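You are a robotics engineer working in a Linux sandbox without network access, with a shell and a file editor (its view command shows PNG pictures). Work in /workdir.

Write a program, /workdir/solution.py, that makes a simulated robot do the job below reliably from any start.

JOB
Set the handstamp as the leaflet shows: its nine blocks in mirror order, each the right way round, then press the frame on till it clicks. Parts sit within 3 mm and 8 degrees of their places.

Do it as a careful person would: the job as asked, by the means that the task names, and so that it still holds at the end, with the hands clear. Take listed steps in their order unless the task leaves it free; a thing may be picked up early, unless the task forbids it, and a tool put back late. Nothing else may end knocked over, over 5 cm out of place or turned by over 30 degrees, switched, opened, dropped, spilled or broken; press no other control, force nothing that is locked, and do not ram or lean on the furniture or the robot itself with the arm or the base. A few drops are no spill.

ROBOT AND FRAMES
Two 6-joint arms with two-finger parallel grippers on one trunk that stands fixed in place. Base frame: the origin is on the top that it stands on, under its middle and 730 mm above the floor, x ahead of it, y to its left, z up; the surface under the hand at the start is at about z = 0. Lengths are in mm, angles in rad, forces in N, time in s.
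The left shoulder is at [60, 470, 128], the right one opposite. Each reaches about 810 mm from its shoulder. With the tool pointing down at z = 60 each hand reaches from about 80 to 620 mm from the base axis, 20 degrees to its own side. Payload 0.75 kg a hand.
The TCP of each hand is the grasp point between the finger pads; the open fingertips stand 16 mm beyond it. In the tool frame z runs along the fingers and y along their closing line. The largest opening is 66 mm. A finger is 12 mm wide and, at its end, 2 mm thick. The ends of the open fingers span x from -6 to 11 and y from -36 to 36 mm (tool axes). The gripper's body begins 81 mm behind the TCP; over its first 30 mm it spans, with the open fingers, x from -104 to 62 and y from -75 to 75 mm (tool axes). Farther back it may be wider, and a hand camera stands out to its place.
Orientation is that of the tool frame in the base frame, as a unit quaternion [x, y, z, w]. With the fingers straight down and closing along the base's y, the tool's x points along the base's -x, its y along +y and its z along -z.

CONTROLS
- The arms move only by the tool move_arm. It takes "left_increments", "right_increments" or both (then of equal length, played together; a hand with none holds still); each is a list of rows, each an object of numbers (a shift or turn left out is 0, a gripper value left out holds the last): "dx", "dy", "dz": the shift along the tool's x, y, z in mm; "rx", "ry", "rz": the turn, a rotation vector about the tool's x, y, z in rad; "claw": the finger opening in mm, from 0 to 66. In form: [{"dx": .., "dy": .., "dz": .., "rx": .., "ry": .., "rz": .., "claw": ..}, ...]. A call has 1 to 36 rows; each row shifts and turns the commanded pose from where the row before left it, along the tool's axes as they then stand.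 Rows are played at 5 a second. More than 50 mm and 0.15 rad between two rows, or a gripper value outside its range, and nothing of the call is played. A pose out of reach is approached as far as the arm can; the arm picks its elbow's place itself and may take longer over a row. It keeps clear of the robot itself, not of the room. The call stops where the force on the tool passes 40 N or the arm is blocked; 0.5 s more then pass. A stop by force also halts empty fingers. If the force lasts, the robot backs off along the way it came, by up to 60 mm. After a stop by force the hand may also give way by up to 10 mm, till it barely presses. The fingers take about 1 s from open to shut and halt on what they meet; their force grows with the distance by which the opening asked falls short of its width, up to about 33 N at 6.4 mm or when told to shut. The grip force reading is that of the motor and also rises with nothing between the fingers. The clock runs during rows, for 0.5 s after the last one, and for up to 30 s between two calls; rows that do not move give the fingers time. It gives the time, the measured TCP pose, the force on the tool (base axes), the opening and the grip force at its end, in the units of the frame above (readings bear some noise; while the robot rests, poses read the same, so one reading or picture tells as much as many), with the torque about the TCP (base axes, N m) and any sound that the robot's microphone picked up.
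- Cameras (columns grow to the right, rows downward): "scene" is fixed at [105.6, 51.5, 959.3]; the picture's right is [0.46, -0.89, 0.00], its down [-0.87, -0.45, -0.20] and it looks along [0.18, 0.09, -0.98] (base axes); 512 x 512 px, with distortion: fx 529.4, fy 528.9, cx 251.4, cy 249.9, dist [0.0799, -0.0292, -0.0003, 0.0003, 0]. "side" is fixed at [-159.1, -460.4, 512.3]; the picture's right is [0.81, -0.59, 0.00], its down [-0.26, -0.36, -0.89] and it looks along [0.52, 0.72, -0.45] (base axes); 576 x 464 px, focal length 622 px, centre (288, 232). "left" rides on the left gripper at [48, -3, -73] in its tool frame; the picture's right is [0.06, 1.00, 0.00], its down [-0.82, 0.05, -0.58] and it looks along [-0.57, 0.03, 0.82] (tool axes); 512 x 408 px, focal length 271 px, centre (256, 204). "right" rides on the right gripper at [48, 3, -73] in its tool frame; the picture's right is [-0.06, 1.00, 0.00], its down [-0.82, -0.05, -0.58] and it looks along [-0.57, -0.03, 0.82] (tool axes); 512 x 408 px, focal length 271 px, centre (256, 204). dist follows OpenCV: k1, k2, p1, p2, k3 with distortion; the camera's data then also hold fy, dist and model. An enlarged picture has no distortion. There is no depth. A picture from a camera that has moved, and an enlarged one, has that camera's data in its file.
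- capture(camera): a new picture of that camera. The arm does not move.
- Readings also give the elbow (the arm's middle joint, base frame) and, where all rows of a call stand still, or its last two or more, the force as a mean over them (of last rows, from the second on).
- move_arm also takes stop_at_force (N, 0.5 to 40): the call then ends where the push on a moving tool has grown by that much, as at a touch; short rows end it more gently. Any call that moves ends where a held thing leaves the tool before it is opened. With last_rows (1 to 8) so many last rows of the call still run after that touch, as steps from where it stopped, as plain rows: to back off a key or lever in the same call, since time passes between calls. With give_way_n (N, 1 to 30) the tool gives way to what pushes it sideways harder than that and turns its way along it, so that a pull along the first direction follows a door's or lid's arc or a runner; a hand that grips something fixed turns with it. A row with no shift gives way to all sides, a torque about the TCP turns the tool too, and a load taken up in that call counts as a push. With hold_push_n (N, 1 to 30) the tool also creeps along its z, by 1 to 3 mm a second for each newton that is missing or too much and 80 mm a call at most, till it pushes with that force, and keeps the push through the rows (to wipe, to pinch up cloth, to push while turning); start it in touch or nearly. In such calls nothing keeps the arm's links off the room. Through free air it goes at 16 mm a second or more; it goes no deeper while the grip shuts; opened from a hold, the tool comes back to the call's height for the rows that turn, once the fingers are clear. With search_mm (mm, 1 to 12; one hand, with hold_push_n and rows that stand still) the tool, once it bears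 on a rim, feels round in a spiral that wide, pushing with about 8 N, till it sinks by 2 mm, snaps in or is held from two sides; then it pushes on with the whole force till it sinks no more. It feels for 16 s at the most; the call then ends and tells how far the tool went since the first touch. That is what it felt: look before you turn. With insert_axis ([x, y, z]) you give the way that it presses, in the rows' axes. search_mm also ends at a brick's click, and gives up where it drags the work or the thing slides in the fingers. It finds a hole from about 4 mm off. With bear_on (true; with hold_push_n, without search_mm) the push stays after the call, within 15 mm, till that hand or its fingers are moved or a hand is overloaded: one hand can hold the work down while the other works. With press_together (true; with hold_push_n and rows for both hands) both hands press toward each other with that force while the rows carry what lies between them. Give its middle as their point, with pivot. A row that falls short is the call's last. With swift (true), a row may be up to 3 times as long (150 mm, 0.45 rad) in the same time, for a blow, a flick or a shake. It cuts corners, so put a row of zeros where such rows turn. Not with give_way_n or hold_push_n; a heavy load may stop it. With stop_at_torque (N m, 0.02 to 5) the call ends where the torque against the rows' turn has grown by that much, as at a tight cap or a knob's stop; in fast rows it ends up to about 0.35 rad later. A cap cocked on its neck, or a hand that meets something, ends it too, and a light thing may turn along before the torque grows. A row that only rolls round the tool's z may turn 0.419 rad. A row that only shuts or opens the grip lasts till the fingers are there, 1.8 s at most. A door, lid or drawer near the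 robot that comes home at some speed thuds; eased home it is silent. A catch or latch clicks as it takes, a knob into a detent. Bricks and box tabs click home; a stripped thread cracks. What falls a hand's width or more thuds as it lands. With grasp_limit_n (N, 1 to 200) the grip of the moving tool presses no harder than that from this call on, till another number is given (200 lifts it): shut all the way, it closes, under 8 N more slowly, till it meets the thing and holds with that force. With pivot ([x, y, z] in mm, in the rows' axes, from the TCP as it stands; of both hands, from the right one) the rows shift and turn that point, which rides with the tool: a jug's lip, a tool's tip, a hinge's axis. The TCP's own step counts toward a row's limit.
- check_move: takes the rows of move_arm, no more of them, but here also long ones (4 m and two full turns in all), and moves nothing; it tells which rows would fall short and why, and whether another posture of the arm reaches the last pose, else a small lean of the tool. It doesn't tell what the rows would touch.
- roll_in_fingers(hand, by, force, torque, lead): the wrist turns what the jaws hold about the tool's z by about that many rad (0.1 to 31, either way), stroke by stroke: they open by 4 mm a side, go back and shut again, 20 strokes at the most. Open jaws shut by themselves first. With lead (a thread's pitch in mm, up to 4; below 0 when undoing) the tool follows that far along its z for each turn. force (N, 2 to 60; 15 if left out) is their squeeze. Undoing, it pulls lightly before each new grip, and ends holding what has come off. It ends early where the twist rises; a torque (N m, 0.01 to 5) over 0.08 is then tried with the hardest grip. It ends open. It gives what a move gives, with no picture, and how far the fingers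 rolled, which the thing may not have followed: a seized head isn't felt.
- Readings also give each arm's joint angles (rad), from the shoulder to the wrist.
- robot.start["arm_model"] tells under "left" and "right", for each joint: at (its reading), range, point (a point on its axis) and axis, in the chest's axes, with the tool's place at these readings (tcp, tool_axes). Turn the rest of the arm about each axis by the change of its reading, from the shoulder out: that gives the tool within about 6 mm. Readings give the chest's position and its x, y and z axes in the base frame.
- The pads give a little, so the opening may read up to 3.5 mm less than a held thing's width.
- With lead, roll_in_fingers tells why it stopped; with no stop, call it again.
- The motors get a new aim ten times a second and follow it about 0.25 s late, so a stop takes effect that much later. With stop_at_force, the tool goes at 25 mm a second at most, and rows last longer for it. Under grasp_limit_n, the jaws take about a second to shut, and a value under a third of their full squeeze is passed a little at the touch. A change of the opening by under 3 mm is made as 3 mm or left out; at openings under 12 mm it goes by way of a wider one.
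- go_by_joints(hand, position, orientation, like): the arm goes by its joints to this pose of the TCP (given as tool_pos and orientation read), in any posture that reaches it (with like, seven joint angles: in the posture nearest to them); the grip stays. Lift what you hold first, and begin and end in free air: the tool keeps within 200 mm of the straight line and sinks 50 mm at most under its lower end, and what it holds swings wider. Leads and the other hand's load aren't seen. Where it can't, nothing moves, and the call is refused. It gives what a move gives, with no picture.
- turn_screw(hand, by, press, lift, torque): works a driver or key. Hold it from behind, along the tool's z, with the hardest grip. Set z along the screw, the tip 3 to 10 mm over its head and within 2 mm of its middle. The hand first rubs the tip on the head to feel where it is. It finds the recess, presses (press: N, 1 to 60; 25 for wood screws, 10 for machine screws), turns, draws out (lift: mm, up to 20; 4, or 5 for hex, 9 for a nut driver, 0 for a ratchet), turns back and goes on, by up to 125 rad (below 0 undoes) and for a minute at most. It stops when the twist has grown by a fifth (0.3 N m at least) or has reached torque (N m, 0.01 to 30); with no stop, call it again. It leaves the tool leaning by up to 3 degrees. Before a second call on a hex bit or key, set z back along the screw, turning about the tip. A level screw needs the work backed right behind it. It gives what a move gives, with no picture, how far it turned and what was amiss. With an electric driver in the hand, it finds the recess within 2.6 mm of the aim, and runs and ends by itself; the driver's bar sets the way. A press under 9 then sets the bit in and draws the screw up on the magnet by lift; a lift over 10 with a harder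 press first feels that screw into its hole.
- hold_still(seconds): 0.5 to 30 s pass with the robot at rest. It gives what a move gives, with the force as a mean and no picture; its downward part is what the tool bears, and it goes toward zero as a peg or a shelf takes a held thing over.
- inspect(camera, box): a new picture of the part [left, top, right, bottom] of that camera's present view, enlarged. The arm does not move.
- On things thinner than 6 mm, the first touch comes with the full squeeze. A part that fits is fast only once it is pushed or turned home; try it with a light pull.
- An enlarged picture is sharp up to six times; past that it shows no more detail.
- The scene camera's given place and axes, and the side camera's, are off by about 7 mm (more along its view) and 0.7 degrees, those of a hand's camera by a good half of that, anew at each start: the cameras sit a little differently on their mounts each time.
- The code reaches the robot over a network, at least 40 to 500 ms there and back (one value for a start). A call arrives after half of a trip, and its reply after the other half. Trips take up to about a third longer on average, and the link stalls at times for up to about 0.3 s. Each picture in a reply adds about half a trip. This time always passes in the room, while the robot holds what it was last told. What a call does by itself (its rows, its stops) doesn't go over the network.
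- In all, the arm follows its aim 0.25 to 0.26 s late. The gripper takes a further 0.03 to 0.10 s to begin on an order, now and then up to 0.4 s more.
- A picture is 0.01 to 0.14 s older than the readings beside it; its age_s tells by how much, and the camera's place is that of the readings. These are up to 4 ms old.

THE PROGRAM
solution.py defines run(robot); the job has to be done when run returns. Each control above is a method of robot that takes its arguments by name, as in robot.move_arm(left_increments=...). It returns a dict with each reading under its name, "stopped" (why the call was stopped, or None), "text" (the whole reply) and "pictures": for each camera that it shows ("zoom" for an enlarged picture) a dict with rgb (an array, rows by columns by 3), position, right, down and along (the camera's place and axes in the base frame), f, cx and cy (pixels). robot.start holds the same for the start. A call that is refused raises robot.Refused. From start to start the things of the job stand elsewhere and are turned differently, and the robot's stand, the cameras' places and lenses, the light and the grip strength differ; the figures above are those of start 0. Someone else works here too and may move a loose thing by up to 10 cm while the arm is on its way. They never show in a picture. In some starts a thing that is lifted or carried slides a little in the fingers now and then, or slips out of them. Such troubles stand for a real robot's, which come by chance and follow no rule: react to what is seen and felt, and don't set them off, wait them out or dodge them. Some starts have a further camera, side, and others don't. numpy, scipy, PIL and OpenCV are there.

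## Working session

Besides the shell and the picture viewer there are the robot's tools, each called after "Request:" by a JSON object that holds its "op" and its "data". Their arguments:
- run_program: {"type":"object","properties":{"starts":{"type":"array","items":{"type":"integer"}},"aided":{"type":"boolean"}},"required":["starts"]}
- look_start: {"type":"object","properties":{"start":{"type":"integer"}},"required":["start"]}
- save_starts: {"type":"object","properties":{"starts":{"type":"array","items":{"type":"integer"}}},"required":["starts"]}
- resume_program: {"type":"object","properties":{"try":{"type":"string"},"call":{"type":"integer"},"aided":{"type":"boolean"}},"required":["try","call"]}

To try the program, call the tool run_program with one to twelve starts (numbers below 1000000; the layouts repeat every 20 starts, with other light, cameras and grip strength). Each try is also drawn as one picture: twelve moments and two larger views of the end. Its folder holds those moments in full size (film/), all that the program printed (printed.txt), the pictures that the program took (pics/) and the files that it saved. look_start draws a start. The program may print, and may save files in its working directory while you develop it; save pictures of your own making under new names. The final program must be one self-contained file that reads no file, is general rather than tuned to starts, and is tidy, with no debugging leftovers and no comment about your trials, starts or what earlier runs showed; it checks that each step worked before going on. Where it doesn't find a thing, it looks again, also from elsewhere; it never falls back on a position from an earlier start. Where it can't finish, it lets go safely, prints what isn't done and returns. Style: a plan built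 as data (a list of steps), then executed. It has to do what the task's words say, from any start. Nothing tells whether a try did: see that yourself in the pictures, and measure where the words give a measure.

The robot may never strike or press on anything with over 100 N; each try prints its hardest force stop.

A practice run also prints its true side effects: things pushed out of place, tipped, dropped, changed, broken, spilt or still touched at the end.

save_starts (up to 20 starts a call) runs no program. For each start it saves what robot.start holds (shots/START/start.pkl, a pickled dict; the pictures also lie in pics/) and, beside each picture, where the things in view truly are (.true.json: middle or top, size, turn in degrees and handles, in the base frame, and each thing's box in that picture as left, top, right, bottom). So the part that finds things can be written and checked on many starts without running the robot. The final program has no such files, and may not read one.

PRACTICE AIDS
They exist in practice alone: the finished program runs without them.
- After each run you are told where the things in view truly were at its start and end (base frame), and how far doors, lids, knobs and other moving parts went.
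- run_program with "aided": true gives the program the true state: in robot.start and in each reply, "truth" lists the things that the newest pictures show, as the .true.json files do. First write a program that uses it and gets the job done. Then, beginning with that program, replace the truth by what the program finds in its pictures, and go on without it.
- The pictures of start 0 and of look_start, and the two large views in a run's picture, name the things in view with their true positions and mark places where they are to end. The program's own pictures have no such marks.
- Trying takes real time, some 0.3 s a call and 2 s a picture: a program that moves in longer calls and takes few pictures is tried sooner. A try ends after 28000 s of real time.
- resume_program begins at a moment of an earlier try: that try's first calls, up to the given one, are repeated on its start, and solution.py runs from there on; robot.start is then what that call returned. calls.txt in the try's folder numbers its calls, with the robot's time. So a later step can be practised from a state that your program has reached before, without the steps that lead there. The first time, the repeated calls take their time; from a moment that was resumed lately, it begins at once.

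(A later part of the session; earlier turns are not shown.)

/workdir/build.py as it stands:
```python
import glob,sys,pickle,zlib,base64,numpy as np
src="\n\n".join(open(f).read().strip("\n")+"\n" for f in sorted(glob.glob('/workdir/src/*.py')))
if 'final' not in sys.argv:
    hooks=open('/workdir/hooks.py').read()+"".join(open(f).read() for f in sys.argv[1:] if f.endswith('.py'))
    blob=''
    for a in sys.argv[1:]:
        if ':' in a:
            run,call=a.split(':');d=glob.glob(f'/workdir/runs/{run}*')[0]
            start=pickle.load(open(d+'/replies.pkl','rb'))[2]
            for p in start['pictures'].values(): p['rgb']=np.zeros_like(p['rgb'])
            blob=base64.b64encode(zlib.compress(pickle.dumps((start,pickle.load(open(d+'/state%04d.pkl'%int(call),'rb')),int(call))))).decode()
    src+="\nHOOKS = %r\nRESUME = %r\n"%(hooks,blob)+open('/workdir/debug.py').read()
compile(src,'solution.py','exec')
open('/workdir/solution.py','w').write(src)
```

Request:
{"op": "run_program", "data": {"starts": [202,403,604,805,1006,2007,3008,4009,5010,6011,7013,8019]}}

```text
start 202: the program ran to its end; ended at 1040 s after 630 calls; force stops 0; side effects: none; picture: runs/033_start202/film.png
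truly, at the start (base frame, mm): letter m block middle [282.0, 252.0, 23.0], turned -74.0 degrees; letter i block middle [257.0, -76.0, 23.0], turned -5.0 degrees; letter n block middle [210.0, -134.0, 23.0], turned 164.0 degrees; letter t block middle [205.0, 245.0, 23.0], turned -99.0 degrees; figure four block middle [270.0, -165.0, 23.0], turned -79.0 degrees; figure seven block middle [200.0, 170.0, 23.0], turned 91.0 degrees; figure two block middle [270.0, 300.0, 23.0], turned -80.0 degrees; figure three block middle [270.0, 190.0, 23.0], turned -8.0 degrees; figure eight block middle [205.0, -165.0, 23.0], turned -87.0 degrees; retaining frame middle [328.0, -31.0, 15.0], turned 90.0 degrees; type holder middle [220.0, 40.0, 40.0], turned -90.0 degrees; letter k block middle [270.0, -220.0, 23.0], turned -96.0 degrees; handstamp leaflet middle [556.0, -36.0, 133.0], turned -84.0 degrees; type board middle [280.0, 40.0, 27.0], turned -90.0 degrees; letter a block middle [205.0, 300.0, 23.0], turned -76.0 degrees; figure six block middle [205.0, -220.0, 23.0], turned -83.0 degrees
truly, at the end (base frame, mm): letter m block middle [219.0, -24.0, 64.0], turned -90.0 degrees; letter i block middle [220.0, -8.0, 64.0], turned 90.0 degrees; letter n block middle [219.0, 7.0, 64.0], turned 90.0 degrees; letter t block middle [220.0, 22.0, 64.0], turned -90.0 degrees; figure four block middle [219.0, 45.0, 64.0], turned -90.0 degrees; figure seven block middle [220.0, 60.0, 64.0], turned -90.0 degrees; figure two block middle [220.0, 75.0, 64.0], turned -90.0 degrees; figure three block middle [220.0, 90.0, 64.0], turned -90.0 degrees; figure eight block middle [219.0, 105.0, 64.0], turned -90.0 degrees; retaining frame middle [220.0, 41.0, 66.0], turned 90.0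 degrees; letter a block middle [205.0, 300.0, 23.0], turned -76.0 degrees; letter k block middle [270.0, -220.0, 23.0], turned -96.0 degrees; figure six block middle [205.0, -220.0, 23.0], turned -83.0 degrees
The stamp is set and its frame has clicked on.

start 403: the program ran to its end; ended at 986 s after 628 calls; force stops 0; side effects: none; picture: runs/033_start403/film.png
truly, at the start (base frame, mm): letter m block middle [299.0, 168.0, 23.0], turned -3.0 degrees; letter i block middle [270.0, -160.0, 23.0], turned -178.0 degrees; letter n block middle [209.0, -184.0, 23.0], turned 138.0 degrees; letter t block middle [221.0, 188.0, 23.0], turned -104.0 degrees; figure four block middle [270.0, -215.0, 23.0], turned -79.0 degrees; figure seven block middle [205.0, 140.0, 23.0], turned -84.0 degrees; figure two block middle [280.0, 266.0, 23.0], turned -67.0 degrees; figure three block middle [302.0, 70.0, 23.0], turned -51.0 degrees; figure eight block middle [228.0, -240.0, 23.0], turned -133.0 degrees; retaining frame middle [344.0, -84.0, 15.0], turned -101.0 degrees; letter k block middle [270.0, -270.0, 23.0], turned -96.0 degrees; type holder middle [220.0, -10.0, 40.0], turned -90.0 degrees; type board middle [280.0, -10.0, 27.0], turned -90.0 degrees; handstamp leaflet middle [560.0, 5.0, 133.0], turned -87.0 degrees; figure six block middle [205.0, -270.0, 23.0], turned -83.0 degrees; letter a block middle [205.0, 250.0, 23.0], turned -76.0 degrees
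truly, at the end (base frame, mm): letter m block middle [220.0, -73.0, 64.0], turned -90.0 degrees; letter i block middle [220.0, -58.0, 64.0], turned 90.0 degrees; letter n block middle [220.0, -43.0, 64.0], turned 90.0 degrees; letter t block middle [220.0, -28.0, 64.0], turned -90.0 degrees; figure four block middle [220.0, -5.0, 64.0], turned -90.0 degrees; figure seven block middle [220.0, 10.0, 64.0], turned -90.0 degrees; figure two block middle [220.0, 25.0, 64.0], turned -90.0 degrees; figure three block middle [220.0, 40.0, 64.0], turned -90.0 degrees; figure eight block middle [220.0, 55.0, 64.0], turned 90.0 degrees; retaining frame middle [220.0, -9.0, 66.0], turned -90.0 degrees; letter k block middle [270.0, -270.0, 23.0], turned -96.0 degrees; figure six block middle [205.0, -270.0, 23.0], turned -83.0 degrees; letter a block middle [205.0, 250.0, 23.0], turned -76.0 degrees
The stamp is set and its frame has clicked on.

start 604: the program ran to its end; ended at 300 s after 199 calls; force stops 0; side effects: none; picture: runs/033_start604/film.png
truly, at the start (base frame, mm): letter m block middle [319.0, 187.0, 23.0], turned -174.0 degrees; letter i block middle [224.0, -130.0, 23.0], turned 134.0 degrees; letter n block middle [149.0, -149.0, 23.0], turned -159.0 degrees; letter t block middle [176.0, 189.0, 23.0], turned -123.0 degrees; figure four block middle [260.0, -202.0, 23.0], turned 62.0 degrees; figure seven block middle [150.0, 116.0, 23.0], turned -69.0 degrees; figure two block middle [267.0, 221.0, 23.0], turned 89.0 degrees; figure three block middle [210.0, 109.0, 23.0], turned -26.0 degrees; figure eight block middle [155.0, -215.0, 23.0], turned -87.0 degrees; retaining frame middle [302.0, 24.0, 15.0], turned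 -68.0 degrees; letter k block middle [220.0, -270.0, 23.0], turned -96.0 degrees; type board middle [230.0, -10.0, 27.0], turned -90.0 degrees; handstamp leaflet middle [514.0, -96.0, 133.0], turned -93.0 degrees; type holder middle [170.0, -10.0, 40.0], turned -90.0 degrees; figure six block middle [155.0, -270.0, 23.0], turned -83.0 degrees; letter a block middle [155.0, 250.0, 23.0], turned -76.0 degrees
truly, at the end (base frame, mm): letter m block middle [169.0, -74.0, 64.0], turned -89.0 degrees; letter i block middle [169.0, -59.0, 64.0], turned 89.0 degrees; letter n block middle [149.0, -149.0, 23.0], turned -159.0 degrees; letter t block middle [176.0, 189.0, 23.0], turned -123.0 degrees; figure four block middle [260.0, -202.0, 23.0], turned 62.0 degrees; figure seven block middle [150.0, 116.0, 23.0], turned -69.0 degrees; figure two block middle [267.0, 221.0, 23.0], turned 89.0 degrees; figure three block middle [210.0, 109.0, 23.0], turned -26.0 degrees; figure eight block middle [155.0, -215.0, 23.0], turned -87.0 degrees; retaining frame middle [302.0, 24.0, 15.0], turned -68.0 degrees; letter k block middle [220.0, -270.0, 23.0], turned -96.0 degrees; figure six block middle [155.0, -270.0, 23.0], turned -83.0 degrees; letter a block middle [155.0, 250.0, 23.0], turned -76.0 degrees; tasting tray middle [245.0, 835.0, 14.0], turned -90.0 degrees
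set block N: the pocket of N is out of reach
set block N: the pocket of N is out of reach
set block N: the pocket of N is out of reach
set block N: the pocket of N is out of reach
set block N: the pocket of N is out of reach
Not done: set block N; set block T; set block 4; set block 7; set block 2; set block 3; set block 8; check the row; lay the frame on; press the frame till it clicks; check the stamp with the hands clear

start 805: the program ran to its end; ended at 808 s after 464 calls; force stops 0; side effects: none; picture: runs/033_start805/film.png
truly, at the start (base frame, mm): letter m block middle [304.0, 256.0, 23.0], turned 26.0 degrees; letter i block middle [270.0, -110.0, 23.0], turned -178.0 degrees; letter n block middle [224.0, -129.0, 23.0], turned 125.0 degrees; letter t block middle [211.0, 258.0, 23.0], turned -32.0 degrees; figure four block middle [298.0, -168.0, 23.0], turned 55.0 degrees; figure seven block middle [221.0, 187.0, 23.0], turned -57.0 degrees; figure two block middle [294.0, 318.0, 23.0], turned -151.0 degrees; figure three block middle [278.0, 92.0, 23.0], turned 171.0 degrees; figure eight block middle [245.0, -183.0, 23.0], turned 31.0 degrees; retaining frame middle [328.0, -42.0, 15.0], turned 89.0 degrees; handstamp leaflet middle [530.0, -32.0, 133.0], turned -88.0 degrees; letter k block middle [270.0, -220.0, 23.0], turned -96.0 degrees; type holder middle [220.0, 40.0, 40.0], turned -90.0 degrees; figure six block middle [205.0, -220.0, 23.0], turned -83.0 degrees; type board middle [280.0, 40.0, 27.0], turned -90.0 degrees; letter a block middle [205.0, 300.0, 23.0], turned -76.0 degrees
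truly, at the end (base frame, mm): letter m block middle [221.0, -24.0, 64.0], turned -90.0 degrees; letter i block middle [221.0, -8.0, 64.0], turned 90.0 degrees; letter n block middle [221.0, 7.0, 64.0], turned 90.0 degrees; letter t block middle [221.0, 22.0, 64.0], turned -90.0 degrees; figure four block middle [221.0, 45.0, 64.0], turned -89.0 degrees; figure seven block middle [221.0, 60.0, 64.0], turned -90.0 degrees; figure two block middle [221.0, 75.0, 64.0], turned -90.0 degrees; figure three block middle [220.0, 91.0, 64.0], turned -90.0 degrees; figure eight block middle [220.0, 105.0, 64.0], turned -90.0 degrees; retaining frame middle [221.0, 41.0, 66.0], turned 90.0 degrees; letter a block middle [205.0, 300.0, 23.0], turned -76.0 degrees; letter k block middle [270.0, -220.0, 23.0], turned -96.0 degrees; figure six block middle [205.0, -220.0, 23.0], turned -83.0 degrees
The stamp is set and its frame has clicked on.

start 1006: the program ran to its end; ended at 877 s after 573 calls; force stops 0; side effects: none; picture: runs/033_start1006/film.png
truly, at the start (base frame, mm): letter m block middle [337.0, 156.0, 23.0], turned -9.0 degrees; letter i block middle [312.0, -143.0, 23.0], turned -13.0 degrees; letter n block middle [284.0, -182.0, 23.0], turned -140.0 degrees; letter t block middle [255.0, 145.0, 23.0], turned -99.0 degrees; figure four block middle [320.0, -265.0, 23.0], turned -79.0 degrees; figure seven block middle [275.0, 75.0, 23.0], turned 22.0 degrees; figure two block middle [322.0, 232.0, 23.0], turned -76.0 degrees; figure three block middle [320.0, 90.0, 23.0], turned -8.0 degrees; figure eight block middle [268.0, -269.0, 23.0], turned -120.0 degrees; retaining frame middle [407.0, -120.0, 15.0], turned 65.0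 degrees; type holder middle [270.0, -60.0, 40.0], turned -90.0 degrees; letter k block middle [320.0, -320.0, 23.0], turned -96.0 degrees; figure six block middle [255.0, -320.0, 23.0], turned -83.0 degrees; letter a block middle [255.0, 200.0, 23.0], turned -76.0 degrees; type board middle [330.0, -60.0, 27.0], turned -90.0 degrees; handstamp leaflet middle [591.0, -19.0, 133.0], turned -93.0 degrees
truly, at the end (base frame, mm): letter m block middle [270.0, -124.0, 64.0], turned -90.0 degrees; letter i block middle [270.0, -108.0, 64.0], turned 90.0 degrees; letter n block middle [270.0, -93.0, 64.0], turned 90.0 degrees; letter t block middle [270.0, -78.0, 64.0], turned -90.0 degrees; figure four block middle [270.0, -55.0, 64.0], turned -90.0 degrees; figure seven block middle [270.0, -40.0, 64.0], turned -90.0 degrees; figure two block middle [270.0, -24.0, 64.0], turned -90.0 degrees; figure three block middle [270.0, -9.0, 64.0], turned -90.0 degrees; figure eight block middle [270.0, 5.0, 64.0], turned 90.0 degrees; retaining frame middle [270.0, -59.0, 66.0], turned 90.0 degrees; letter k block middle [320.0, -320.0, 23.0], turned -96.0 degrees; figure six block middle [255.0, -320.0, 23.0], turned -83.0 degrees; letter a block middle [255.0, 200.0, 23.0], turned -76.0 degrees; tasting tray middle [345.0, 785.0, 14.0], turned -90.0 degrees
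lay the frame on: the frame is not where it was
The stamp is set and its frame has clicked on.

start 2007: the program ran to its end; ended at 761 s after 520 calls; force stops 0; side effects: none; picture: runs/033_start2007/film.png
truly, at the start (base frame, mm): letter m block middle [304.0, 173.0, 23.0], turned 108.0 degrees; letter i block middle [270.0, -160.0, 23.0], turned -178.0 degrees; letter n block middle [205.0, -160.0, 23.0], turned -102.0 degrees; letter t block middle [205.0, 195.0, 23.0], turned -99.0 degrees; figure four block middle [270.0, -215.0, 23.0], turned -79.0 degrees; figure seven block middle [233.0, 142.0, 23.0], turned -1.0 degrees; figure two block middle [257.0, 341.0, 23.0], turned -55.0 degrees; figure three block middle [271.0, 125.0, 23.0], turned -8.0 degrees; figure eight block middle [234.0, -224.0, 23.0], turned -61.0 degrees; retaining frame middle [336.0, -19.0, 15.0], turned -45.0 degrees; letter k block middle [270.0, -270.0, 23.0], turned -96.0 degrees; handstamp leaflet middle [554.0, 80.0, 133.0], turned -93.0 degrees; type holder middle [220.0, -10.0, 40.0], turned -90.0 degrees; type board middle [280.0, -10.0, 27.0], turned -90.0 degrees; figure six block middle [205.0, -270.0, 23.0], turned -83.0 degrees; letter a block middle [205.0, 250.0, 23.0], turned -76.0 degrees
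truly, at the end (base frame, mm): letter m block middle [220.0, -74.0, 64.0], turned -90.0 degrees; letter i block middle [220.0, -58.0, 64.0], turned 90.0 degrees; letter n block middle [220.0, -43.0, 64.0], turned 90.0 degrees; letter t block middle [220.0, -28.0, 64.0], turned -90.0 degrees; figure four block middle [220.0, -5.0, 64.0], turned -90.0 degrees; figure seven block middle [220.0, 9.0, 64.0], turned -90.0 degrees; figure two block middle [220.0, 25.0, 64.0], turned -90.0 degrees; figure three block middle [220.0, 40.0, 64.0], turned -90.0 degrees; figure eight block middle [220.0, 55.0, 64.0], turned -90.0 degrees; retaining frame middle [220.0, -9.0, 66.0], turned -90.0 degrees; letter k block middle [270.0, -270.0, 23.0], turned -96.0 degrees; figure six block middle [205.0, -270.0, 23.0], turned -83.0 degrees; letter a block middle [205.0, 250.0, 23.0], turned -76.0 degrees
lay the frame on: stopped in row 7 (right hand): the held thing left the tool; the commanded pose is now the measured one
The stamp is set and its frame has clicked on.

start 3008: the program ran to its end; ended at 1032 s after 572 calls; force stops 0; side effects: none; picture: runs/033_start3008/film.png
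truly, at the start (base frame, mm): letter m block middle [401.0, 149.0, 23.0], turned 158.0 degrees; letter i block middle [345.0, -176.0, 23.0], turned 18.0 degrees; letter n block middle [255.0, -210.0, 23.0], turned -102.0 degrees; letter t block middle [287.0, 170.0, 23.0], turned 173.0 degrees; figure four block middle [334.0, -254.0, 23.0], turned 136.0 degrees; figure seven block middle [289.0, 57.0, 23.0], turned -149.0 degrees; figure two block middle [311.0, 247.0, 23.0], turned -103.0 degrees; figure three block middle [320.0, 90.0, 23.0], turned -8.0 degrees; figure eight block middle [255.0, -265.0, 23.0], turned -87.0 degrees; retaining frame middle [388.0, -74.0, 15.0], turned -30.0 degrees; type holder middle [270.0, -60.0, 40.0], turned -90.0 degrees; letter k block middle [320.0, -320.0, 23.0], turned -96.0 degrees; type board middle [330.0, -60.0, 27.0], turned -90.0 degrees; figure six block middle [255.0, -320.0, 23.0], turned -83.0 degrees; letter a block middle [255.0, 200.0, 23.0], turned -76.0 degrees; handstamp leaflet middle [621.0, -144.0, 133.0], turned -93.0 degrees
truly, at the end (base frame, mm): letter m block middle [270.0, -123.0, 64.0], turned -90.0 degrees; letter i block middle [270.0, -108.0, 64.0], turned -89.0 degrees; letter n block middle [270.0, -93.0, 64.0], turned 90.0 degrees; letter t block middle [270.0, -78.0, 64.0], turned -90.0 degrees; figure four block middle [270.0, -55.0, 64.0], turned -90.0 degrees; figure seven block middle [270.0, -40.0, 64.0], turned -90.0 degrees; figure two block middle [270.0, -25.0, 64.0], turned -90.0 degrees; figure three block middle [270.0, -9.0, 64.0], turned -90.0 degrees; figure eight block middle [270.0, 6.0, 64.0], turned -90.0 degrees; retaining frame middle [270.0, -59.0, 66.0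], turned -90.0 degrees; letter k block middle [320.0, -320.0, 23.0], turned -96.0 degrees; figure six block middle [255.0, -320.0, 23.0], turned -83.0 degrees; letter a block middle [255.0, 200.0, 23.0], turned -76.0 degrees; tasting tray middle [345.0, 785.0, 14.0], turned -90.0 degrees
The stamp is set and its frame has clicked on.

start 4009: the program ran to its end; ended at 909 s after 482 calls; force stops 0; side effects: none; picture: runs/033_start4009/film.png
truly, at the start (base frame, mm): letter m block middle [325.0, 167.0, 23.0], turned -165.0 degrees; letter i block middle [338.0, -114.0, 23.0], turned 180.0 degrees; letter n block middle [205.0, -160.0, 23.0], turned -102.0 degrees; letter t block middle [205.0, 195.0, 23.0], turned -99.0 degrees; figure four block middle [323.0, -176.0, 23.0], turned 72.0 degrees; figure seven block middle [205.0, 140.0, 23.0], turned -84.0 degrees; figure two block middle [279.0, 313.0, 23.0], turned -38.0 degrees; figure three block middle [261.0, 119.0, 23.0], turned 109.0 degrees; figure eight block middle [227.0, -216.0, 23.0], turned -2.0 degrees; retaining frame middle [378.0, 15.0, 15.0], turned -77.0 degrees; handstamp leaflet middle [537.0, 66.0, 133.0], turned -92.0 degrees; letter k block middle [270.0, -270.0, 23.0], turned -96.0 degrees; type holder middle [220.0, -10.0, 40.0], turned -90.0 degrees; type board middle [280.0, -10.0, 27.0], turned -90.0 degrees; figure six block middle [205.0, -270.0, 23.0], turned -83.0 degrees; letter a block middle [205.0, 250.0, 23.0], turned -76.0 degrees
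truly, at the end (base frame, mm): letter m block middle [221.0, -75.0, 64.0], turned -90.0 degrees; letter i block middle [220.0, -60.0, 64.0], turned 90.0 degrees; letter n block middle [221.0, -44.0, 64.0], turned 90.0 degrees; letter t block middle [220.0, -30.0, 64.0], turned -89.0 degrees; figure four block middle [220.0, -6.0, 64.0], turned -90.0 degrees; figure seven block middle [220.0, 9.0, 64.0], turned -90.0 degrees; figure two block middle [220.0, 24.0, 64.0], turned -90.0 degrees; figure three block middle [220.0, 39.0, 64.0], turned -90.0 degrees; figure eight block middle [220.0, 54.0, 64.0], turned -90.0 degrees; retaining frame middle [220.0, -10.0, 66.0], turned -90.0 degrees; letter k block middle [270.0, -270.0, 23.0], turned -96.0 degrees; figure six block middle [205.0, -270.0, 23.0], turned -83.0 degrees; letter a block middle [205.0, 250.0, 23.0], turned -76.0 degrees; tasting tray middle [295.0, 835.0, 14.0], turned -90.0 degrees
The stamp is set and its frame has clicked on.

start 5010: the program ran to its end; ended at 908 s after 568 calls; force stops 0; side effects: none; picture: runs/033_start5010/film.png
truly, at the start (base frame, mm): letter m block middle [330.0, 157.0, 23.0], turned 169.0 degrees; letter i block middle [266.0, -97.0, 23.0], turned -114.0 degrees; letter n block middle [205.0, -210.0, 23.0], turned -102.0 degrees; letter t block middle [222.0, 139.0, 23.0], turned 91.0 degrees; figure four block middle [307.0, -239.0, 23.0], turned 146.0 degrees; figure seven block middle [205.0, 90.0, 23.0], turned -84.0 degrees; figure two block middle [262.0, 255.0, 23.0], turned 35.0 degrees; figure three block middle [259.0, 102.0, 23.0], turned -132.0 degrees; figure eight block middle [204.0, -288.0, 23.0], turned -131.0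 degrees; retaining frame middle [358.0, 3.0, 15.0], turned -114.0 degrees; type holder middle [220.0, -60.0, 40.0], turned -90.0 degrees; type board middle [280.0, -60.0, 27.0], turned -90.0 degrees; letter k block middle [270.0, -320.0, 23.0], turned -96.0 degrees; figure six block middle [205.0, -320.0, 23.0], turned -83.0 degrees; letter a block middle [205.0, 200.0, 23.0], turned -76.0 degrees; handstamp leaflet middle [567.0, -158.0, 133.0], turned -90.0 degrees
truly, at the end (base frame, mm): letter m block middle [220.0, -123.0, 64.0], turned -91.0 degrees; letter i block middle [220.0, -108.0, 64.0], turned 89.0 degrees; letter n block middle [221.0, -93.0, 64.0], turned 89.0 degrees; letter t block middle [221.0, -78.0, 64.0], turned -90.0 degrees; figure four block middle [221.0, -55.0, 64.0], turned -91.0 degrees; figure seven block middle [221.0, -40.0, 64.0], turned -91.0 degrees; figure two block middle [221.0, -25.0, 64.0], turned -90.0 degrees; figure three block middle [221.0, -10.0, 64.0], turned -90.0 degrees; figure eight block middle [221.0, 5.0, 64.0], turned 90.0 degrees; retaining frame middle [221.0, -59.0, 66.0], turned -90.0 degrees; letter k block middle [270.0, -320.0, 23.0], turned -96.0 degrees; figure six block middle [205.0, -320.0, 23.0], turned -83.0 degrees; letter a block middle [205.0, 200.0, 23.0], turned -76.0 degrees; tasting tray middle [295.0, 785.0, 14.0], turned -90.0 degrees; handstamp leaflet middle [567.0, -158.0, 133.0], turned -90.0 degrees
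get the hands ready: it found no way there; nothing moved
The stamp is set and its frame has clicked on.

start 6011: the program ran to its end; ended at 939 s after 537 calls; force stops 0; side effects: none; picture: runs/033_start6011/film.png
truly, at the start (base frame, mm): letter m block middle [300.0, 143.0, 23.0], turned 73.0 degrees; letter i block middle [333.0, -118.0, 23.0], turned -143.0 degrees; letter n block middle [220.0, -128.0, 23.0], turned -95.0 degrees; letter t block middle [205.0, 195.0, 23.0], turned -99.0 degrees; figure four block middle [270.0, -215.0, 23.0], turned -79.0 degrees; figure seven block middle [220.0, 108.0, 23.0], turned -27.0 degrees; figure two block middle [294.0, 317.0, 23.0], turned 37.0 degrees; figure three block middle [256.0, 105.0, 23.0], turned 37.0 degrees; figure eight block middle [230.0, -225.0, 23.0], turned -117.0 degrees; retaining frame middle [381.0, 9.0, 15.0], turned -102.0 degrees; type holder middle [220.0, -10.0, 40.0], turned -90.0 degrees; type board middle [280.0, -10.0, 27.0], turned -90.0 degrees; letter k block middle [270.0, -270.0, 23.0], turned -96.0 degrees; figure six block middle [205.0, -270.0, 23.0], turned -83.0 degrees; letter a block middle [205.0, 250.0, 23.0], turned -76.0 degrees; handstamp leaflet middle [560.0, 71.0, 133.0], turned -95.0 degrees
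truly, at the end (base frame, mm): letter m block middle [220.0, -74.0, 64.0], turned -90.0 degrees; letter i block middle [333.0, -118.0, 23.0], turned -143.0 degrees; letter n block middle [220.0, -128.0, 23.0], turned -96.0 degrees; letter t block middle [205.0, 195.0, 23.0], turned -99.0 degrees; figure four block middle [270.0, -215.0, 23.0], turned -79.0 degrees; figure seven block middle [220.0, 108.0, 23.0], turned -27.0 degrees; figure two block middle [294.0, 317.0, 23.0], turned 37.0 degrees; figure three block middle [256.0, 105.0, 23.0], turned 37.0 degrees; figure eight block middle [230.0, -225.0, 23.0], turned -117.0 degrees; retaining frame middle [381.0, 9.0, 15.0], turned -102.0 degrees; letter k block middle [270.0, -270.0, 23.0], turned -96.0 degrees; figure six block middle [205.0, -270.0, 23.0], turned -83.0 degrees; letter a block middle [205.0, 250.0, 23.0], turned -76.0 degrees
set block M: the part is not where it was
set block I: the part is not where it was
find the holder with each hand: the right camera does not find the holder
find the holder with each hand: the left camera does not find the holder
find the holder with each hand: the right camera does not find the holder
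find the holder with each hand: the right camera does not find the holder
set block M: the part is not where it was
find the holder with each hand: the right camera does not find the holder
Not done: find the holder with each hand; set block M; set block I; set block N; set block T; set block 4; set block 7; set block 2; set block 3; set block 8; check the row; lay the frame on; press the frame till it clicks; check the stamp with the hands clear

start 7013: the program ran to its end; ended at 933 s after 640 calls; force stops 0; side effects: none; picture: runs/033_start7013/film.png
truly, at the start (base frame, mm): letter m block middle [428.0, 63.0, 23.0], turned 107.0 degrees; letter i block middle [364.0, -293.0, 23.0], turned -94.0 degrees; letter n block middle [277.0, -279.0, 23.0], turned -140.0 degrees; letter t block middle [287.0, 118.0, 23.0], turned -129.0 degrees; figure four block middle [320.0, -315.0, 23.0], turned -79.0 degrees; figure seven block middle [283.0, 17.0, 23.0], turned 31.0 degrees; figure two block middle [320.0, 150.0, 23.0], turned -80.0 degrees; figure three block middle [318.0, -53.0, 23.0], turned 84.0 degrees; figure eight block middle [255.0, -315.0, 23.0], turned -87.0 degrees; retaining frame middle [411.0, -79.0, 15.0], turned 97.0 degrees; figure six block middle [255.0, -370.0, 23.0], turned -83.0 degrees; letter k block middle [320.0, -370.0, 23.0], turned -96.0 degrees; type holder middle [270.0, -110.0, 40.0], turned -90.0 degrees; type board middle [330.0, -110.0, 27.0], turned -90.0 degrees; tasting tray middle [345.0, 735.0, 14.0], turned -90.0 degrees; letter a block middle [255.0, 150.0, 23.0], turned -76.0 degrees
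truly, at the end (base frame, mm): letter m block middle [270.0, -174.0, 64.0], turned -90.0 degrees; letter i block middle [270.0, -158.0, 64.0], turned 90.0 degrees; letter n block middle [270.0, -143.0, 64.0], turned 90.0 degrees; letter t block middle [270.0, -128.0, 64.0], turned -89.0 degrees; figure four block middle [270.0, -105.0, 64.0], turned -90.0 degrees; figure seven block middle [270.0, -90.0, 64.0], turned -90.0 degrees; figure two block middle [270.0, -74.0, 64.0], turned -90.0 degrees; figure three block middle [270.0, -60.0, 64.0], turned -90.0 degrees; figure eight block middle [270.0, -44.0, 64.0], turned -90.0 degrees; retaining frame middle [270.0, -109.0, 66.0], turned 90.0 degrees; letter k block middle [320.0, -370.0, 23.0], turned -96.0 degrees; figure six block middle [255.0, -370.0, 23.0], turned -83.0 degrees; tasting tray middle [345.0, 735.0, 14.0], turned -90.0 degrees; letter a block middle [255.0, 150.0, 23.0], turned -76.0 degrees; type holder middle [270.0, -109.0, 40.0], turned -90.0 degrees; type board middle [330.0, -110.0, 27.0], turned -90.0 degrees
The stamp is set and its frame has clicked on.

start 8019: the program ran to its end; ended at 917 s after 487 calls; force stops 0; side effects: none; picture: runs/033_start8019/film.png
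truly, at the start (base frame, mm): letter m block middle [281.0, 163.0, 23.0], turned -162.0 degrees; letter i block middle [207.0, -132.0, 23.0], turned 106.0 degrees; letter n block middle [155.0, -160.0, 23.0], turned -102.0 degrees; letter t block middle [155.0, 195.0, 23.0], turned -99.0 degrees; figure four block middle [222.0, -191.0, 23.0], turned 20.0 degrees; figure seven block middle [155.0, 140.0, 23.0], turned -84.0 degrees; figure two block middle [240.0, 311.0, 23.0], turned -66.0 degrees; figure three block middle [220.0, 140.0, 23.0], turned -8.0 degrees; figure eight block middle [169.0, -212.0, 23.0], turned -113.0 degrees; retaining frame middle [260.0, -10.0, 15.0], turned -90.0 degrees; handstamp leaflet middle [516.0, 99.0, 133.0], turned -94.0 degrees; letter k block middle [220.0, -270.0, 23.0], turned -96.0 degrees; figure six block middle [155.0, -270.0, 23.0], turned -83.0 degrees; type holder middle [170.0, -10.0, 40.0], turned -90.0 degrees; type board middle [230.0, -10.0, 27.0], turned -90.0 degrees; letter a block middle [155.0, 250.0, 23.0], turned -76.0 degrees
truly, at the end (base frame, mm): letter m block middle [170.0, -76.0, 64.0], turned -90.0 degrees; letter i block middle [170.0, -60.0, 64.0], turned 90.0 degrees; letter n block middle [170.0, -45.0, 64.0], turned 90.0 degrees; letter t block middle [170.0, -30.0, 64.0], turned -90.0 degrees; figure four block middle [170.0, -7.0, 64.0], turned -90.0 degrees; figure seven block middle [170.0, 7.0, 64.0], turned -90.0 degrees; figure two block middle [170.0, 23.0, 64.0], turned -90.0 degrees; figure three block middle [170.0, 38.0, 64.0], turned -90.0 degrees; figure eight block middle [170.0, 54.0, 64.0], turned 90.0 degrees; retaining frame middle [170.0, -11.0, 66.0], turned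 -90.0 degrees; letter k block middle [220.0, -270.0, 23.0], turned -96.0 degrees; figure six block middle [155.0, -270.0, 23.0], turned -83.0 degrees; letter a block middle [155.0, 250.0, 23.0], turned -76.0 degrees; handstamp leaflet middle [516.0, 99.0, 133.0], turned -94.0 degrees; tasting tray middle [245.0, 835.0, 14.0], turned -90.0 degrees
The stamp is set and its frame has clicked on.
```

```bash
cd /workdir && python3 build.py && ls runs/033_start604 && tail -5 runs/033_start5010/calls.txt >/dev/null; head -8 runs/033_start5010/calls.txt | cut -c1-250
```

```text
calls.txt
film
film.png
pics
printed.txt
solution.py
1 1.1 s go_by_joints
2 6.9 s move_arm
3 8.3 s go_by_joints
4 12.8 s move_arm
5 13.0 s inspect
6 14.2 s go_by_joints
7 18.3 s move_arm
8 18.4 s inspect
```

Request:
{"op": "run_program", "data": {"starts": [604,6011,1006], "aided": true}}

```text
start 604: the program ran to its end; ended at 251 s after 176 calls; force stops 0; side effects: none; picture: runs/034_start604/film.png
truly, at the start (base frame, mm): letter m block middle [319.0, 187.0, 23.0], turned -174.0 degrees; letter i block middle [224.0, -130.0, 23.0], turned 134.0 degrees; letter n block middle [149.0, -149.0, 23.0], turned -159.0 degrees; letter t block middle [176.0, 189.0, 23.0], turned -123.0 degrees; figure four block middle [260.0, -202.0, 23.0], turned 62.0 degrees; figure seven block middle [150.0, 116.0, 23.0], turned -69.0 degrees; figure two block middle [267.0, 221.0, 23.0], turned 89.0 degrees; figure three block middle [210.0, 109.0, 23.0], turned -26.0 degrees; figure eight block middle [155.0, -215.0, 23.0], turned -87.0 degrees; retaining frame middle [302.0, 24.0, 15.0], turned -68.0 degrees; letter k block middle [220.0, -270.0, 23.0], turned -96.0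 degrees; type board middle [230.0, -10.0, 27.0], turned -90.0 degrees; handstamp leaflet middle [514.0, -96.0, 133.0], turned -93.0 degrees; type holder middle [170.0, -10.0, 40.0], turned -90.0 degrees; figure six block middle [155.0, -270.0, 23.0], turned -83.0 degrees; letter a block middle [155.0, 250.0, 23.0], turned -76.0 degrees
truly, at the end (base frame, mm): letter m block middle [170.0, -74.0, 64.0], turned -90.0 degrees; letter i block middle [224.0, -130.0, 23.0], turned 134.0 degrees; letter n block middle [149.0, -149.0, 23.0], turned -159.0 degrees; letter t block middle [176.0, 189.0, 23.0], turned -123.0 degrees; figure four block middle [260.0, -202.0, 23.0], turned 62.0 degrees; figure seven block middle [150.0, 116.0, 23.0], turned -69.0 degrees; figure two block middle [267.0, 221.0, 23.0], turned 89.0 degrees; figure three block middle [210.0, 109.0, 23.0], turned -26.0 degrees; figure eight block middle [155.0, -215.0, 23.0], turned -87.0 degrees; retaining frame middle [302.0, 24.0, 15.0], turned -68.0 degrees; letter k block middle [220.0, -270.0, 23.0], turned -96.0 degrees; figure six block middle [155.0, -270.0, 23.0], turned -83.0 degrees; letter a block middle [155.0, 250.0, 23.0], turned -76.0 degrees; tasting tray middle [245.0, 835.0, 14.0], turned -90.0 degrees
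set block I: the pocket of I is out of reach
set block I: the pocket of I is out of reach
set block I: the pocket of I is out of reach
set block I: the pocket of I is out of reach
set block I: the pocket of I is out of reach
Not done: set block I; set block N; set block T; set block 4; set block 7; set block 2; set block 3; set block 8; check the row; lay the frame on; press the frame till it clicks; check the stamp with the hands clear

start 6011: the program ran to its end; ended at 1191 s after 657 calls; force stops 0; side effects: none; picture: runs/034_start6011/film.png
truly, at the start (base frame, mm): letter m block middle [300.0, 143.0, 23.0], turned 73.0 degrees; letter i block middle [333.0, -118.0, 23.0], turned -143.0 degrees; letter n block middle [220.0, -128.0, 23.0], turned -95.0 degrees; letter t block middle [205.0, 195.0, 23.0], turned -99.0 degrees; figure four block middle [270.0, -215.0, 23.0], turned -79.0 degrees; figure seven block middle [220.0, 108.0, 23.0], turned -27.0 degrees; figure two block middle [294.0, 317.0, 23.0], turned 37.0 degrees; figure three block middle [256.0, 105.0, 23.0], turned 37.0 degrees; figure eight block middle [230.0, -225.0, 23.0], turned -117.0 degrees; retaining frame middle [381.0, 9.0, 15.0], turned -102.0 degrees; type holder middle [220.0, -10.0, 40.0], turned -90.0 degrees; type board middle [280.0, -10.0, 27.0], turned -90.0 degrees; letter k block middle [270.0, -270.0, 23.0], turned -96.0 degrees; figure six block middle [205.0, -270.0, 23.0], turned -83.0 degrees; letter a block middle [205.0, 250.0, 23.0], turned -76.0 degrees; handstamp leaflet middle [560.0, 71.0, 133.0], turned -95.0 degrees
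truly, at the end (base frame, mm): letter m block middle [220.0, -74.0, 64.0], turned -90.0 degrees; letter i block middle [333.0, -118.0, 23.0], turned -143.0 degrees; letter n block middle [220.0, -128.0, 23.0], turned -96.0 degrees; letter t block middle [205.0, 195.0, 23.0], turned -99.0 degrees; figure four block middle [270.0, -215.0, 23.0], turned -79.0 degrees; figure seven block middle [220.0, 108.0, 23.0], turned -27.0 degrees; figure two block middle [294.0, 317.0, 23.0], turned 37.0 degrees; figure three block middle [256.0, 105.0, 23.0], turned 37.0 degrees; figure eight block middle [230.0, -225.0, 23.0], turned -117.0 degrees; retaining frame middle [381.0, 9.0, 15.0], turned -102.0 degrees; letter k block middle [270.0, -270.0, 23.0], turned -96.0 degrees; letter a block middle [205.0, 250.0, 23.0], turned -76.0 degrees; figure six block middle [205.0, -270.0, 23.0], turned -83.0 degrees
set block M: the part is not where it was
set block I: the part is not where it was
set block M: the part is not where it was
find the holder with each hand: the left camera does not find the holder
set block M: the fingers missed the part
set block M: the part is not where it was
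find the holder with each hand: the left camera does not find the holder
set block M: the fingers missed the part
Not done: set block M; set block I; set block N; set block T; set block 4; set block 7; set block 2; set block 3; set block 8; check the row; lay the frame on; press the frame till it clicks; check the stamp with the hands clear

start 1006: the program ran to its end; ended at 752 s after 457 calls; force stops 0; side effects: none; picture: runs/034_start1006/film.png
truly, at the start (base frame, mm): letter m block middle [337.0, 156.0, 23.0], turned -9.0 degrees; letter i block middle [312.0, -143.0, 23.0], turned -13.0 degrees; letter n block middle [284.0, -182.0, 23.0], turned -140.0 degrees; letter t block middle [255.0, 145.0, 23.0], turned -99.0 degrees; figure four block middle [320.0, -265.0, 23.0], turned -79.0 degrees; figure seven block middle [275.0, 75.0, 23.0], turned 22.0 degrees; figure two block middle [322.0, 232.0, 23.0], turned -76.0 degrees; figure three block middle [320.0, 90.0, 23.0], turned -8.0 degrees; figure eight block middle [268.0, -269.0, 23.0], turned -120.0 degrees; retaining frame middle [407.0, -120.0, 15.0], turned 65.0 degrees; type holder middle [270.0, -60.0, 40.0], turned -90.0 degrees; letter k block middle [320.0, -320.0, 23.0], turned -96.0 degrees; figure six block middle [255.0, -320.0, 23.0], turned -83.0 degrees; letter a block middle [255.0, 200.0, 23.0], turned -76.0 degrees; type board middle [330.0, -60.0, 27.0], turned -90.0 degrees; handstamp leaflet middle [591.0, -19.0, 133.0], turned -93.0 degrees
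truly, at the end (base frame, mm): letter m block middle [271.0, -124.0, 64.0], turned -90.0 degrees; letter i block middle [270.0, -108.0, 64.0], turned 90.0 degrees; letter n block middle [271.0, -93.0, 64.0], turned 90.0 degrees; letter t block middle [270.0, -78.0, 64.0], turned -90.0 degrees; figure four block middle [270.0, -55.0, 64.0], turned -90.0 degrees; figure seven block middle [270.0, -40.0, 64.0], turned -90.0 degrees; figure two block middle [270.0, -25.0, 64.0], turned -90.0 degrees; figure three block middle [270.0, -10.0, 64.0], turned -90.0 degrees; figure eight block middle [270.0, 5.0, 64.0], turned 90.0 degrees; retaining frame middle [270.0, -59.0, 66.0], turned 90.0 degrees; letter k block middle [320.0, -320.0, 23.0], turned -96.0 degrees; figure six block middle [255.0, -320.0, 23.0], turned -83.0 degrees; letter a block middle [255.0, 200.0, 23.0], turned -76.0 degrees; tasting tray middle [345.0, 785.0, 14.0], turned -90.0 degrees
The stamp is set and its frame has clicked on.
```

```bash
cd /workdir && grep -v "approach\|sink\|head pan" runs/034_start604/log.txt | sed -n 1,50p | cut -c1-220
```

```text
   0.0 c0 > prepare
   6.3 c3   find_fingers (True, array([ 50.49,  -9.53, -73.64])) _fingers:1.00/0.00/114
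  12.2 c6   find_fingers (True, array([ 53.53,   2.96, -76.4 ])) _fingers:1.00/0.00/114
  12.2 c23   take_stock H [180.16 -22.95 -90.  ] seated  | A[165, 233, -75] 2[276, 205, 90] 3[220, 95, -25] T[186, 173, -125] 7[160, 101, -70] M[327, 172, -175] 8[166, -227, -85] N[160, -161, 20] I[235, -142, -45] 4[271,
  12.2 c23 > true_arms
  28.2 c28   fit_holder r 40 0.93 [-9.63 -1.02 -4.43  2.61 -2.17  2.05] 
  28.2 c28   true_up seen [-9.63 -1.02 -4.43  0.04 -2.22  2.  ] zero [  1.   5.   5.  -9.  21. -32.] 
  37.7 c33   fit_holder r 8 0.95 [ 0.12  0.13 -1.42  5.26 -1.05  0.26] 
  37.7 c33   true_up seen [-17.64  -0.3   -1.57   5.24  -1.41   0.3 ] zero [  7.   7.   5. -90.  17. -18.] 
  37.7 c33   sight_holder r [  1.09 160.81  60.38   0.78  -0.33   0.02] 
  57.5 c40   fit_holder l 40 0.95 [-16.36  -4.98   0.04   0.2    1.63  -0.64] 
  57.5 c40   true_up seen [-16.36  -4.98   0.04   0.01   1.63  -0.63] zero [ 1. -1.  1. -6. 26. -9.] 
  67.0 c45   fit_holder l 8 0.98 [ 0.85  0.48 -1.07  4.7  -1.16  0.21] 
  67.0 c45   true_up seen [-7.87 -3.87 -0.9   4.73 -1.08  0.21] zero [  4.  -2.   0. -70.  -4.   2.] 
  67.0 c45   sight_holder l [ 10.8  159.08  60.1    0.71  -0.27  -0.04] 
  67.0 c45 > set_block M
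  67.0 c45   plan_block M left [12.  0.  0.] False clear 24.5 
  67.0 c45   free_spot M [250.16 -12.95 -90.  ] 
  67.0 c45 > pick l M 22.8 20
  76.2 c47   sight_block M l 25 d [-0.47  3.68  2.01  1.39] tip [  3.82  -2.29 103.26  -1.02   2.74  -1.51] ht_block:0.89/0.99/170
  79.5 c49   sight_block M l 10 d [-3.48 -1.14 -0.22  0.39] tip [ 1.83  0.67 43.49  0.19  0.14 -0.58] ht_block:0.98/0.99/181
  84.2 c52   sight_block M l 8 d [-0.83 -0.15 -0.01  0.1 ] tip [ 0.37  0.3  30.8  -0.14 -0.07 -0.05] ht_block:1.00/1.00/184
  89.7 c54   grip 0 20 (13.8, 17.9) 
  92.3 c55 truth M [ 319.  188.   47. -174.    0.]
  92.3 c56   gauge l held [ 0.88  0.07 10.87  0.21 -0.17  0.14] measure:0.97/0.99/130
  92.3 c56 > put_down l
  95.7 c57 truth M [ 320.  189.  120. -173.    1.]
 101.8 c58 truth M [237.   2. 121. -90.   3.]
 101.8 c59   gauge l held [ 1.    0.08 10.8  -0.18 -0.21 -0.11] measure:0.98/0.99/146
 105.2 c60 truth M [238.   0.  43. -90.   2.]
 107.2 c61 truth M [243.   3.  44. -90.   2.]
 109.4 c62 truth M [238.   1.  36. -90.   2.]
 111.2 c63 truth M [238.   0.  33. -91.   2.]
 113.0 c64 truth M [238.   0.  31. -91.   2.]
 114.8 c65 truth M [238.   1.  28. -91.   2.]
 116.6 c66 truth M [238.   0.  25. -91.   2.]
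 118.4 c67 truth M [238.   0.  23. -91.   2.]
 122.0 c69 truth M [238.  -2.  23. -91.   1.]
 124.6 c70   grip 23.0 (23.0, 0.1) 
 127.2 c71   plan_block M right [13.04 14.9   0.  ] True clear 12.5 
 127.2 c71 > pick r M 22.8 20
 145.6 c76   sight_block M r 25 d [ 0.77 -0.9   4.47 -1.21] tip [ 23.35   1.59 106.2   -0.02  14.22   1.23] ht_block:0.93/0.95/146
 148.8 c78   sight_block M r 10 d [ 1.35  1.99 -1.71 -0.33] tip [ 0.01 -2.81 42.43  0.06 14.61  0.46] ht_block:0.92/1.00/167
 153.5 c81   sight_block M r 8 d [ 0.14  0.37 -0.04  0.12] tip [ 0.91  1.41 30.73  0.1  14.82 -0.41] ht_block:0.93/1.00/175
 160.1 c85   sight_block M r 8 d [ 0.11 -0.08  0.02 -0.04] tip [ 0.52 -0.49 30.87 -0.17 14.82 -0.01] ht_block:0.90/1.00/171
 165.8 c87   grip 0 20 (13.8, 19.4) 
 168.4 c88 truth M [238.  -2.  46. -91.   0.]
 168.4 c89   gauge r held [ 0.08  0.03 13.01 -0.19 14.73  0.24] measure:0.94/1.00/148
 168.4 c89 > seat_block r M
 171.9 c90 truth M [239.  -3. 112. -91.   2.]
```

```bash
cd /workdir && grep -v "approach\|sink\|head pan" runs/034_start6011/log.txt | sed -n 1,75p | cut -c1-220
```

```text
   0.0 c0 > prepare
   6.7 c3   find_fingers (True, array([ 49.64,  -5.07, -72.03])) _fingers:1.00/0.00/114
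  13.3 c6   find_fingers (True, array([ 43.49,   6.47, -67.04])) _fingers:1.00/0.00/113
  13.3 c12 > search the holder
  51.4 c29   search the holder [222.27   2.22  60.   -84.87] d_holder:0.61/0.00/173 d_holder:0.72/0.00/204 d_holder:0.73/0.00/207 d_holder:0.58/0.00/164 d_holder:0.88/0.00/21 d_holder:0.98/0.00/132 d_holder:0.07/0.00/16 
  59.0 c44   take_stock H [222.27   2.22 -84.87] seated  | A[206, 242, -75] 2[295, 309, 35] 3[257, 98, 35] T[207, 188, -100] 7[221, 101, -25] M[301, 136, 75] 8[232, -230, 65] 4[272, -221, -80] N[222, -134, 85] I[334, -12
  59.0 c44 > true_arms
  72.5 c49   fit_holder r 40 0.91 [25.44  2.85  3.95 -2.12 -2.8  -4.21] 
  72.5 c49   true_up seen [25.44  2.85  3.95 -0.11 -2.88 -4.16] zero [ -2.  -4.  -2. -18.  48.  71.] 
  82.9 c54   fit_holder r 8 0.92 [ 0.65 -2.72 -1.26  2.34 -0.93 -0.06] 
  82.9 c54   true_up seen [12.41  1.35 -0.58  2.38 -1.15 -0.14] zero [ -2.  -4.  -0. -59.  49.  80.] 
  82.9 c54   sight_holder r [  5.83 215.36  60.08   0.34  -0.02   5.13] 
 104.2 c62   fit_holder l 40 0.92 [ 3.98 -5.36  5.5  -5.56  0.63  0.81] 
 104.2 c62   true_up seen [ 3.98 -5.36  5.5  -0.    0.66  0.78] zero [ 1. -6. -7. -1. 21. 15.] 
 114.6 c67   fit_holder l 8 0.91 [ 0.16 -0.93 -1.46 -4.78 -1.25 -0.14] 
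 114.6 c67   true_up seen [ 6.83 -5.35 -0.96 -4.75 -1.03 -0.12] zero [-2. -5. -7. 72. 20.  5.] 
 114.6 c67   sight_holder l [ -0.81 235.31  60.44  -0.63  -0.15   5.14] 
 114.6 c67 > set_block M
 114.6 c67   plan_block M left [ 12.8  -11.46   0.  ] True clear 20.2 
 114.6 c67 > pick l M 22.8 20
 124.8 c69   sight_block M l 25 d [20.55 10.17  2.79  3.35] tip [-35.49  -8.6   99.46   0.47 -10.62  -3.21] ht_block:0.86/0.98/164
 124.8 c69 SETBACK pick the part is not where it was 
 124.8 c69 > let_go
 133.3 c70 > prepare
 133.3 c75 > search the holder
 171.1 c92   search the holder [233.07  10.92  60.   -85.43] d_holder:0.61/0.00/173 d_holder:0.72/0.00/204 d_holder:0.74/0.00/210 d_holder:0.58/0.00/164 d_holder:0.12/0.00/18 d_holder:0.12/0.00/21 d_holder:0.10/0.00/14 d
 179.0 c107   take_stock H [233.07  10.92 -85.43] seated  | A[207, 242, -75] 2[295, 309, 40] 3[258, 98, 35] T[206, 187, -100] 7[222, 101, -25] 4[272, -221, -80] N[222, -134, 85] 8[232, -230, 65] I[335, -124, 40] K[272, -
 179.0 c107 > true_arms
 192.6 c112   fit_holder r 40 0.93 [33.01 -8.35  4.06 -1.37 -3.05 -3.84] 
 192.6 c112   true_up seen [33.01 -8.35  4.06 -0.1  -3.09 -3.81] zero [ -1.  -4.   0. -19.  52.  65.] 
 203.4 c117   fit_holder r 8 0.93 [-0.12 -3.21 -0.45  2.7  -0.53  0.13] 
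 203.4 c117   true_up seen [18.71 -8.79  0.2   2.84 -0.69  0.05] zero [  1.  -6.   1. -62.  47.  72.] 
 203.4 c117   sight_holder r [  5.72 215.92  60.1    0.49   0.11   4.57] 
 223.0 c124   fit_holder l 40 0.95 [ 13.14 -15.89   5.52  -5.38   0.55   1.6 ] 
 223.0 c124   true_up seen [ 13.14 -15.89   5.52  -0.01   0.62   1.57] zero [ 4. -5. -8.  1. 20. 30.] 
 232.9 c129   fit_holder l 8 0.88 [-0.67 -1.41 -1.67 -5.88 -1.25 -0.36] 
 232.9 c129   true_up seen [ 13.78 -15.11  -1.25  -5.75  -0.95  -0.32] zero [ 2. -4. -8. 90. 23. 17.] 
 232.9 c129   sight_holder l [ -2.31 242.11  60.71  -0.69  -0.08   4.56] 
 232.9 c129 > set_block M
 241.5 c130 > find_fallen
 241.5 c131   find_fallen None 
 241.5 c131 > search block M
 247.5 c143   search block M [307.51 173.67  10.    79.57] 
 247.5 c143   plan_block M left [ 12.8  -11.46   0.  ] True clear 30.0 
 247.5 c143 > pick l M 22.8 20
 257.3 c145   sight_block M l 25 d [-4.02 -1.41  3.13 -1.61] tip [-11.33   0.05 103.35   0.6   -9.14   1.75] ht_block:0.93/1.00/176
 260.6 c147   sight_block M l 10 d [-2.85  0.2  -0.88 -0.38] tip [ -0.37   0.01  44.2    0.13 -11.11   0.46] ht_block:0.85/0.99/170
 265.2 c150   sight_block M l 8 d [-0.56  0.11 -0.33 -0.07] tip [ -1.04   0.81  30.24   0.02 -11.34  -0.12] ht_block:0.91/0.99/181
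 271.8 c154   sight_block M l 8 d [ 0.45  0.17  0.06 -0.05] tip [ -0.57   0.64  31.79  -0.   -11.4    0.1 ] ht_block:0.86/0.99/172
 277.3 c156   grip 0 20 (13.9, 19.2) 
 279.9 c157 truth M [300. 142.  47.  73.   0.]
 279.9 c158   gauge l held [ -0.88   0.    12.3   -0.06 -11.39  -0.17] measure:0.95/0.95/125
 279.9 c158 > seat_block l M
 283.4 c159 truth M [300. 142. 118.  73.   0.]
 290.6 c160 truth M [227. -73. 117. -90.   1.]
 290.6 c161   sight_pocket l 6 off [-0.12  6.36 44.66 -1.18  0.14 -0.02] H [ 62.26 243.58  58.93   0.72   0.01   4.67] t_pocket:0.94/0.94/76 t_pocket:0.90/0.00/267
 293.1 c162 truth M [228. -71. 108. -90.   1.]
 295.1 c163 truth M [227. -71. 110. -90.   1.]
 297.4 c164 truth M [219. -74.  91. -90.   0.]
 297.4 c165   sight_pocket l 3 off [-0.43 -0.77 17.93  0.62 -0.03  0.01] H [ 62.92 241.93  59.82  -0.15  -0.04   4.46] t_pocket:0.89/0.89/72 t_pocket:0.90/0.00/236
 299.9 c166 truth M [226. -73.  88. -90.   0.]
 302.0 c167 truth M [219. -74.  77. -90.   0.]
 302.0 c168   sight_pocket l 0 off [ 0.19 -0.95  4.33 -0.18  0.03 -0.07] H [ 63.08 241.88  59.23   0.27  -0.11   4.35] t_pocket:0.91/0.91/74 t_pocket:0.96/0.00/221
 304.5 c169 truth M [227. -72.  89. -90.   1.]
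 306.7 c170 truth M [220. -75.  77. -90.   0.]
 306.7 c171   sight_pocket l 0 off [ 0.47  0.01  3.78 -0.16  0.04 -0.08] H [ 63.14 241.95  59.17   0.56  -0.13   4.37] t_pocket:0.91/0.91/74 t_pocket:0.97/0.00/225
 309.4 c172 truth M [220. -75.  69. -90.   0.]
 309.4 c173   sight_pocket l 0 off [ 0.45  0.31 -4.37 -0.2   0.22 -0.08] H [ 63.29 241.79  59.1    0.58  -0.32   4.29] t_pocket:0.80/0.80/65 t_pocket:0.97/0.00/214
 311.6 c174 truth M [220. -75.  65. -90.   0.]
 313.4 c175   grip 23 (22.9, 0.0) 
 316.0 c177   sight_block M l 8 d [-1.02  0.34 -1.27  0.22] tip [ -1.15  -0.52  35.62  -0.57 -12.06  -0.11] ht_block:0.82/0.99/117
 316.0 c177 > set_block I
 316.0 c177   plan_block I right [12.  0.  0.] True clear 23.6 
 316.0 c177 > pick r I 22.8 20
 329.2 c181   sight_block I r 25 d [29.3  19.28  1.14  1.25] tip [-31.81 -13.32 109.28  -1.89  -1.33  -1.34] ht_block:0.88/0.89/134
```

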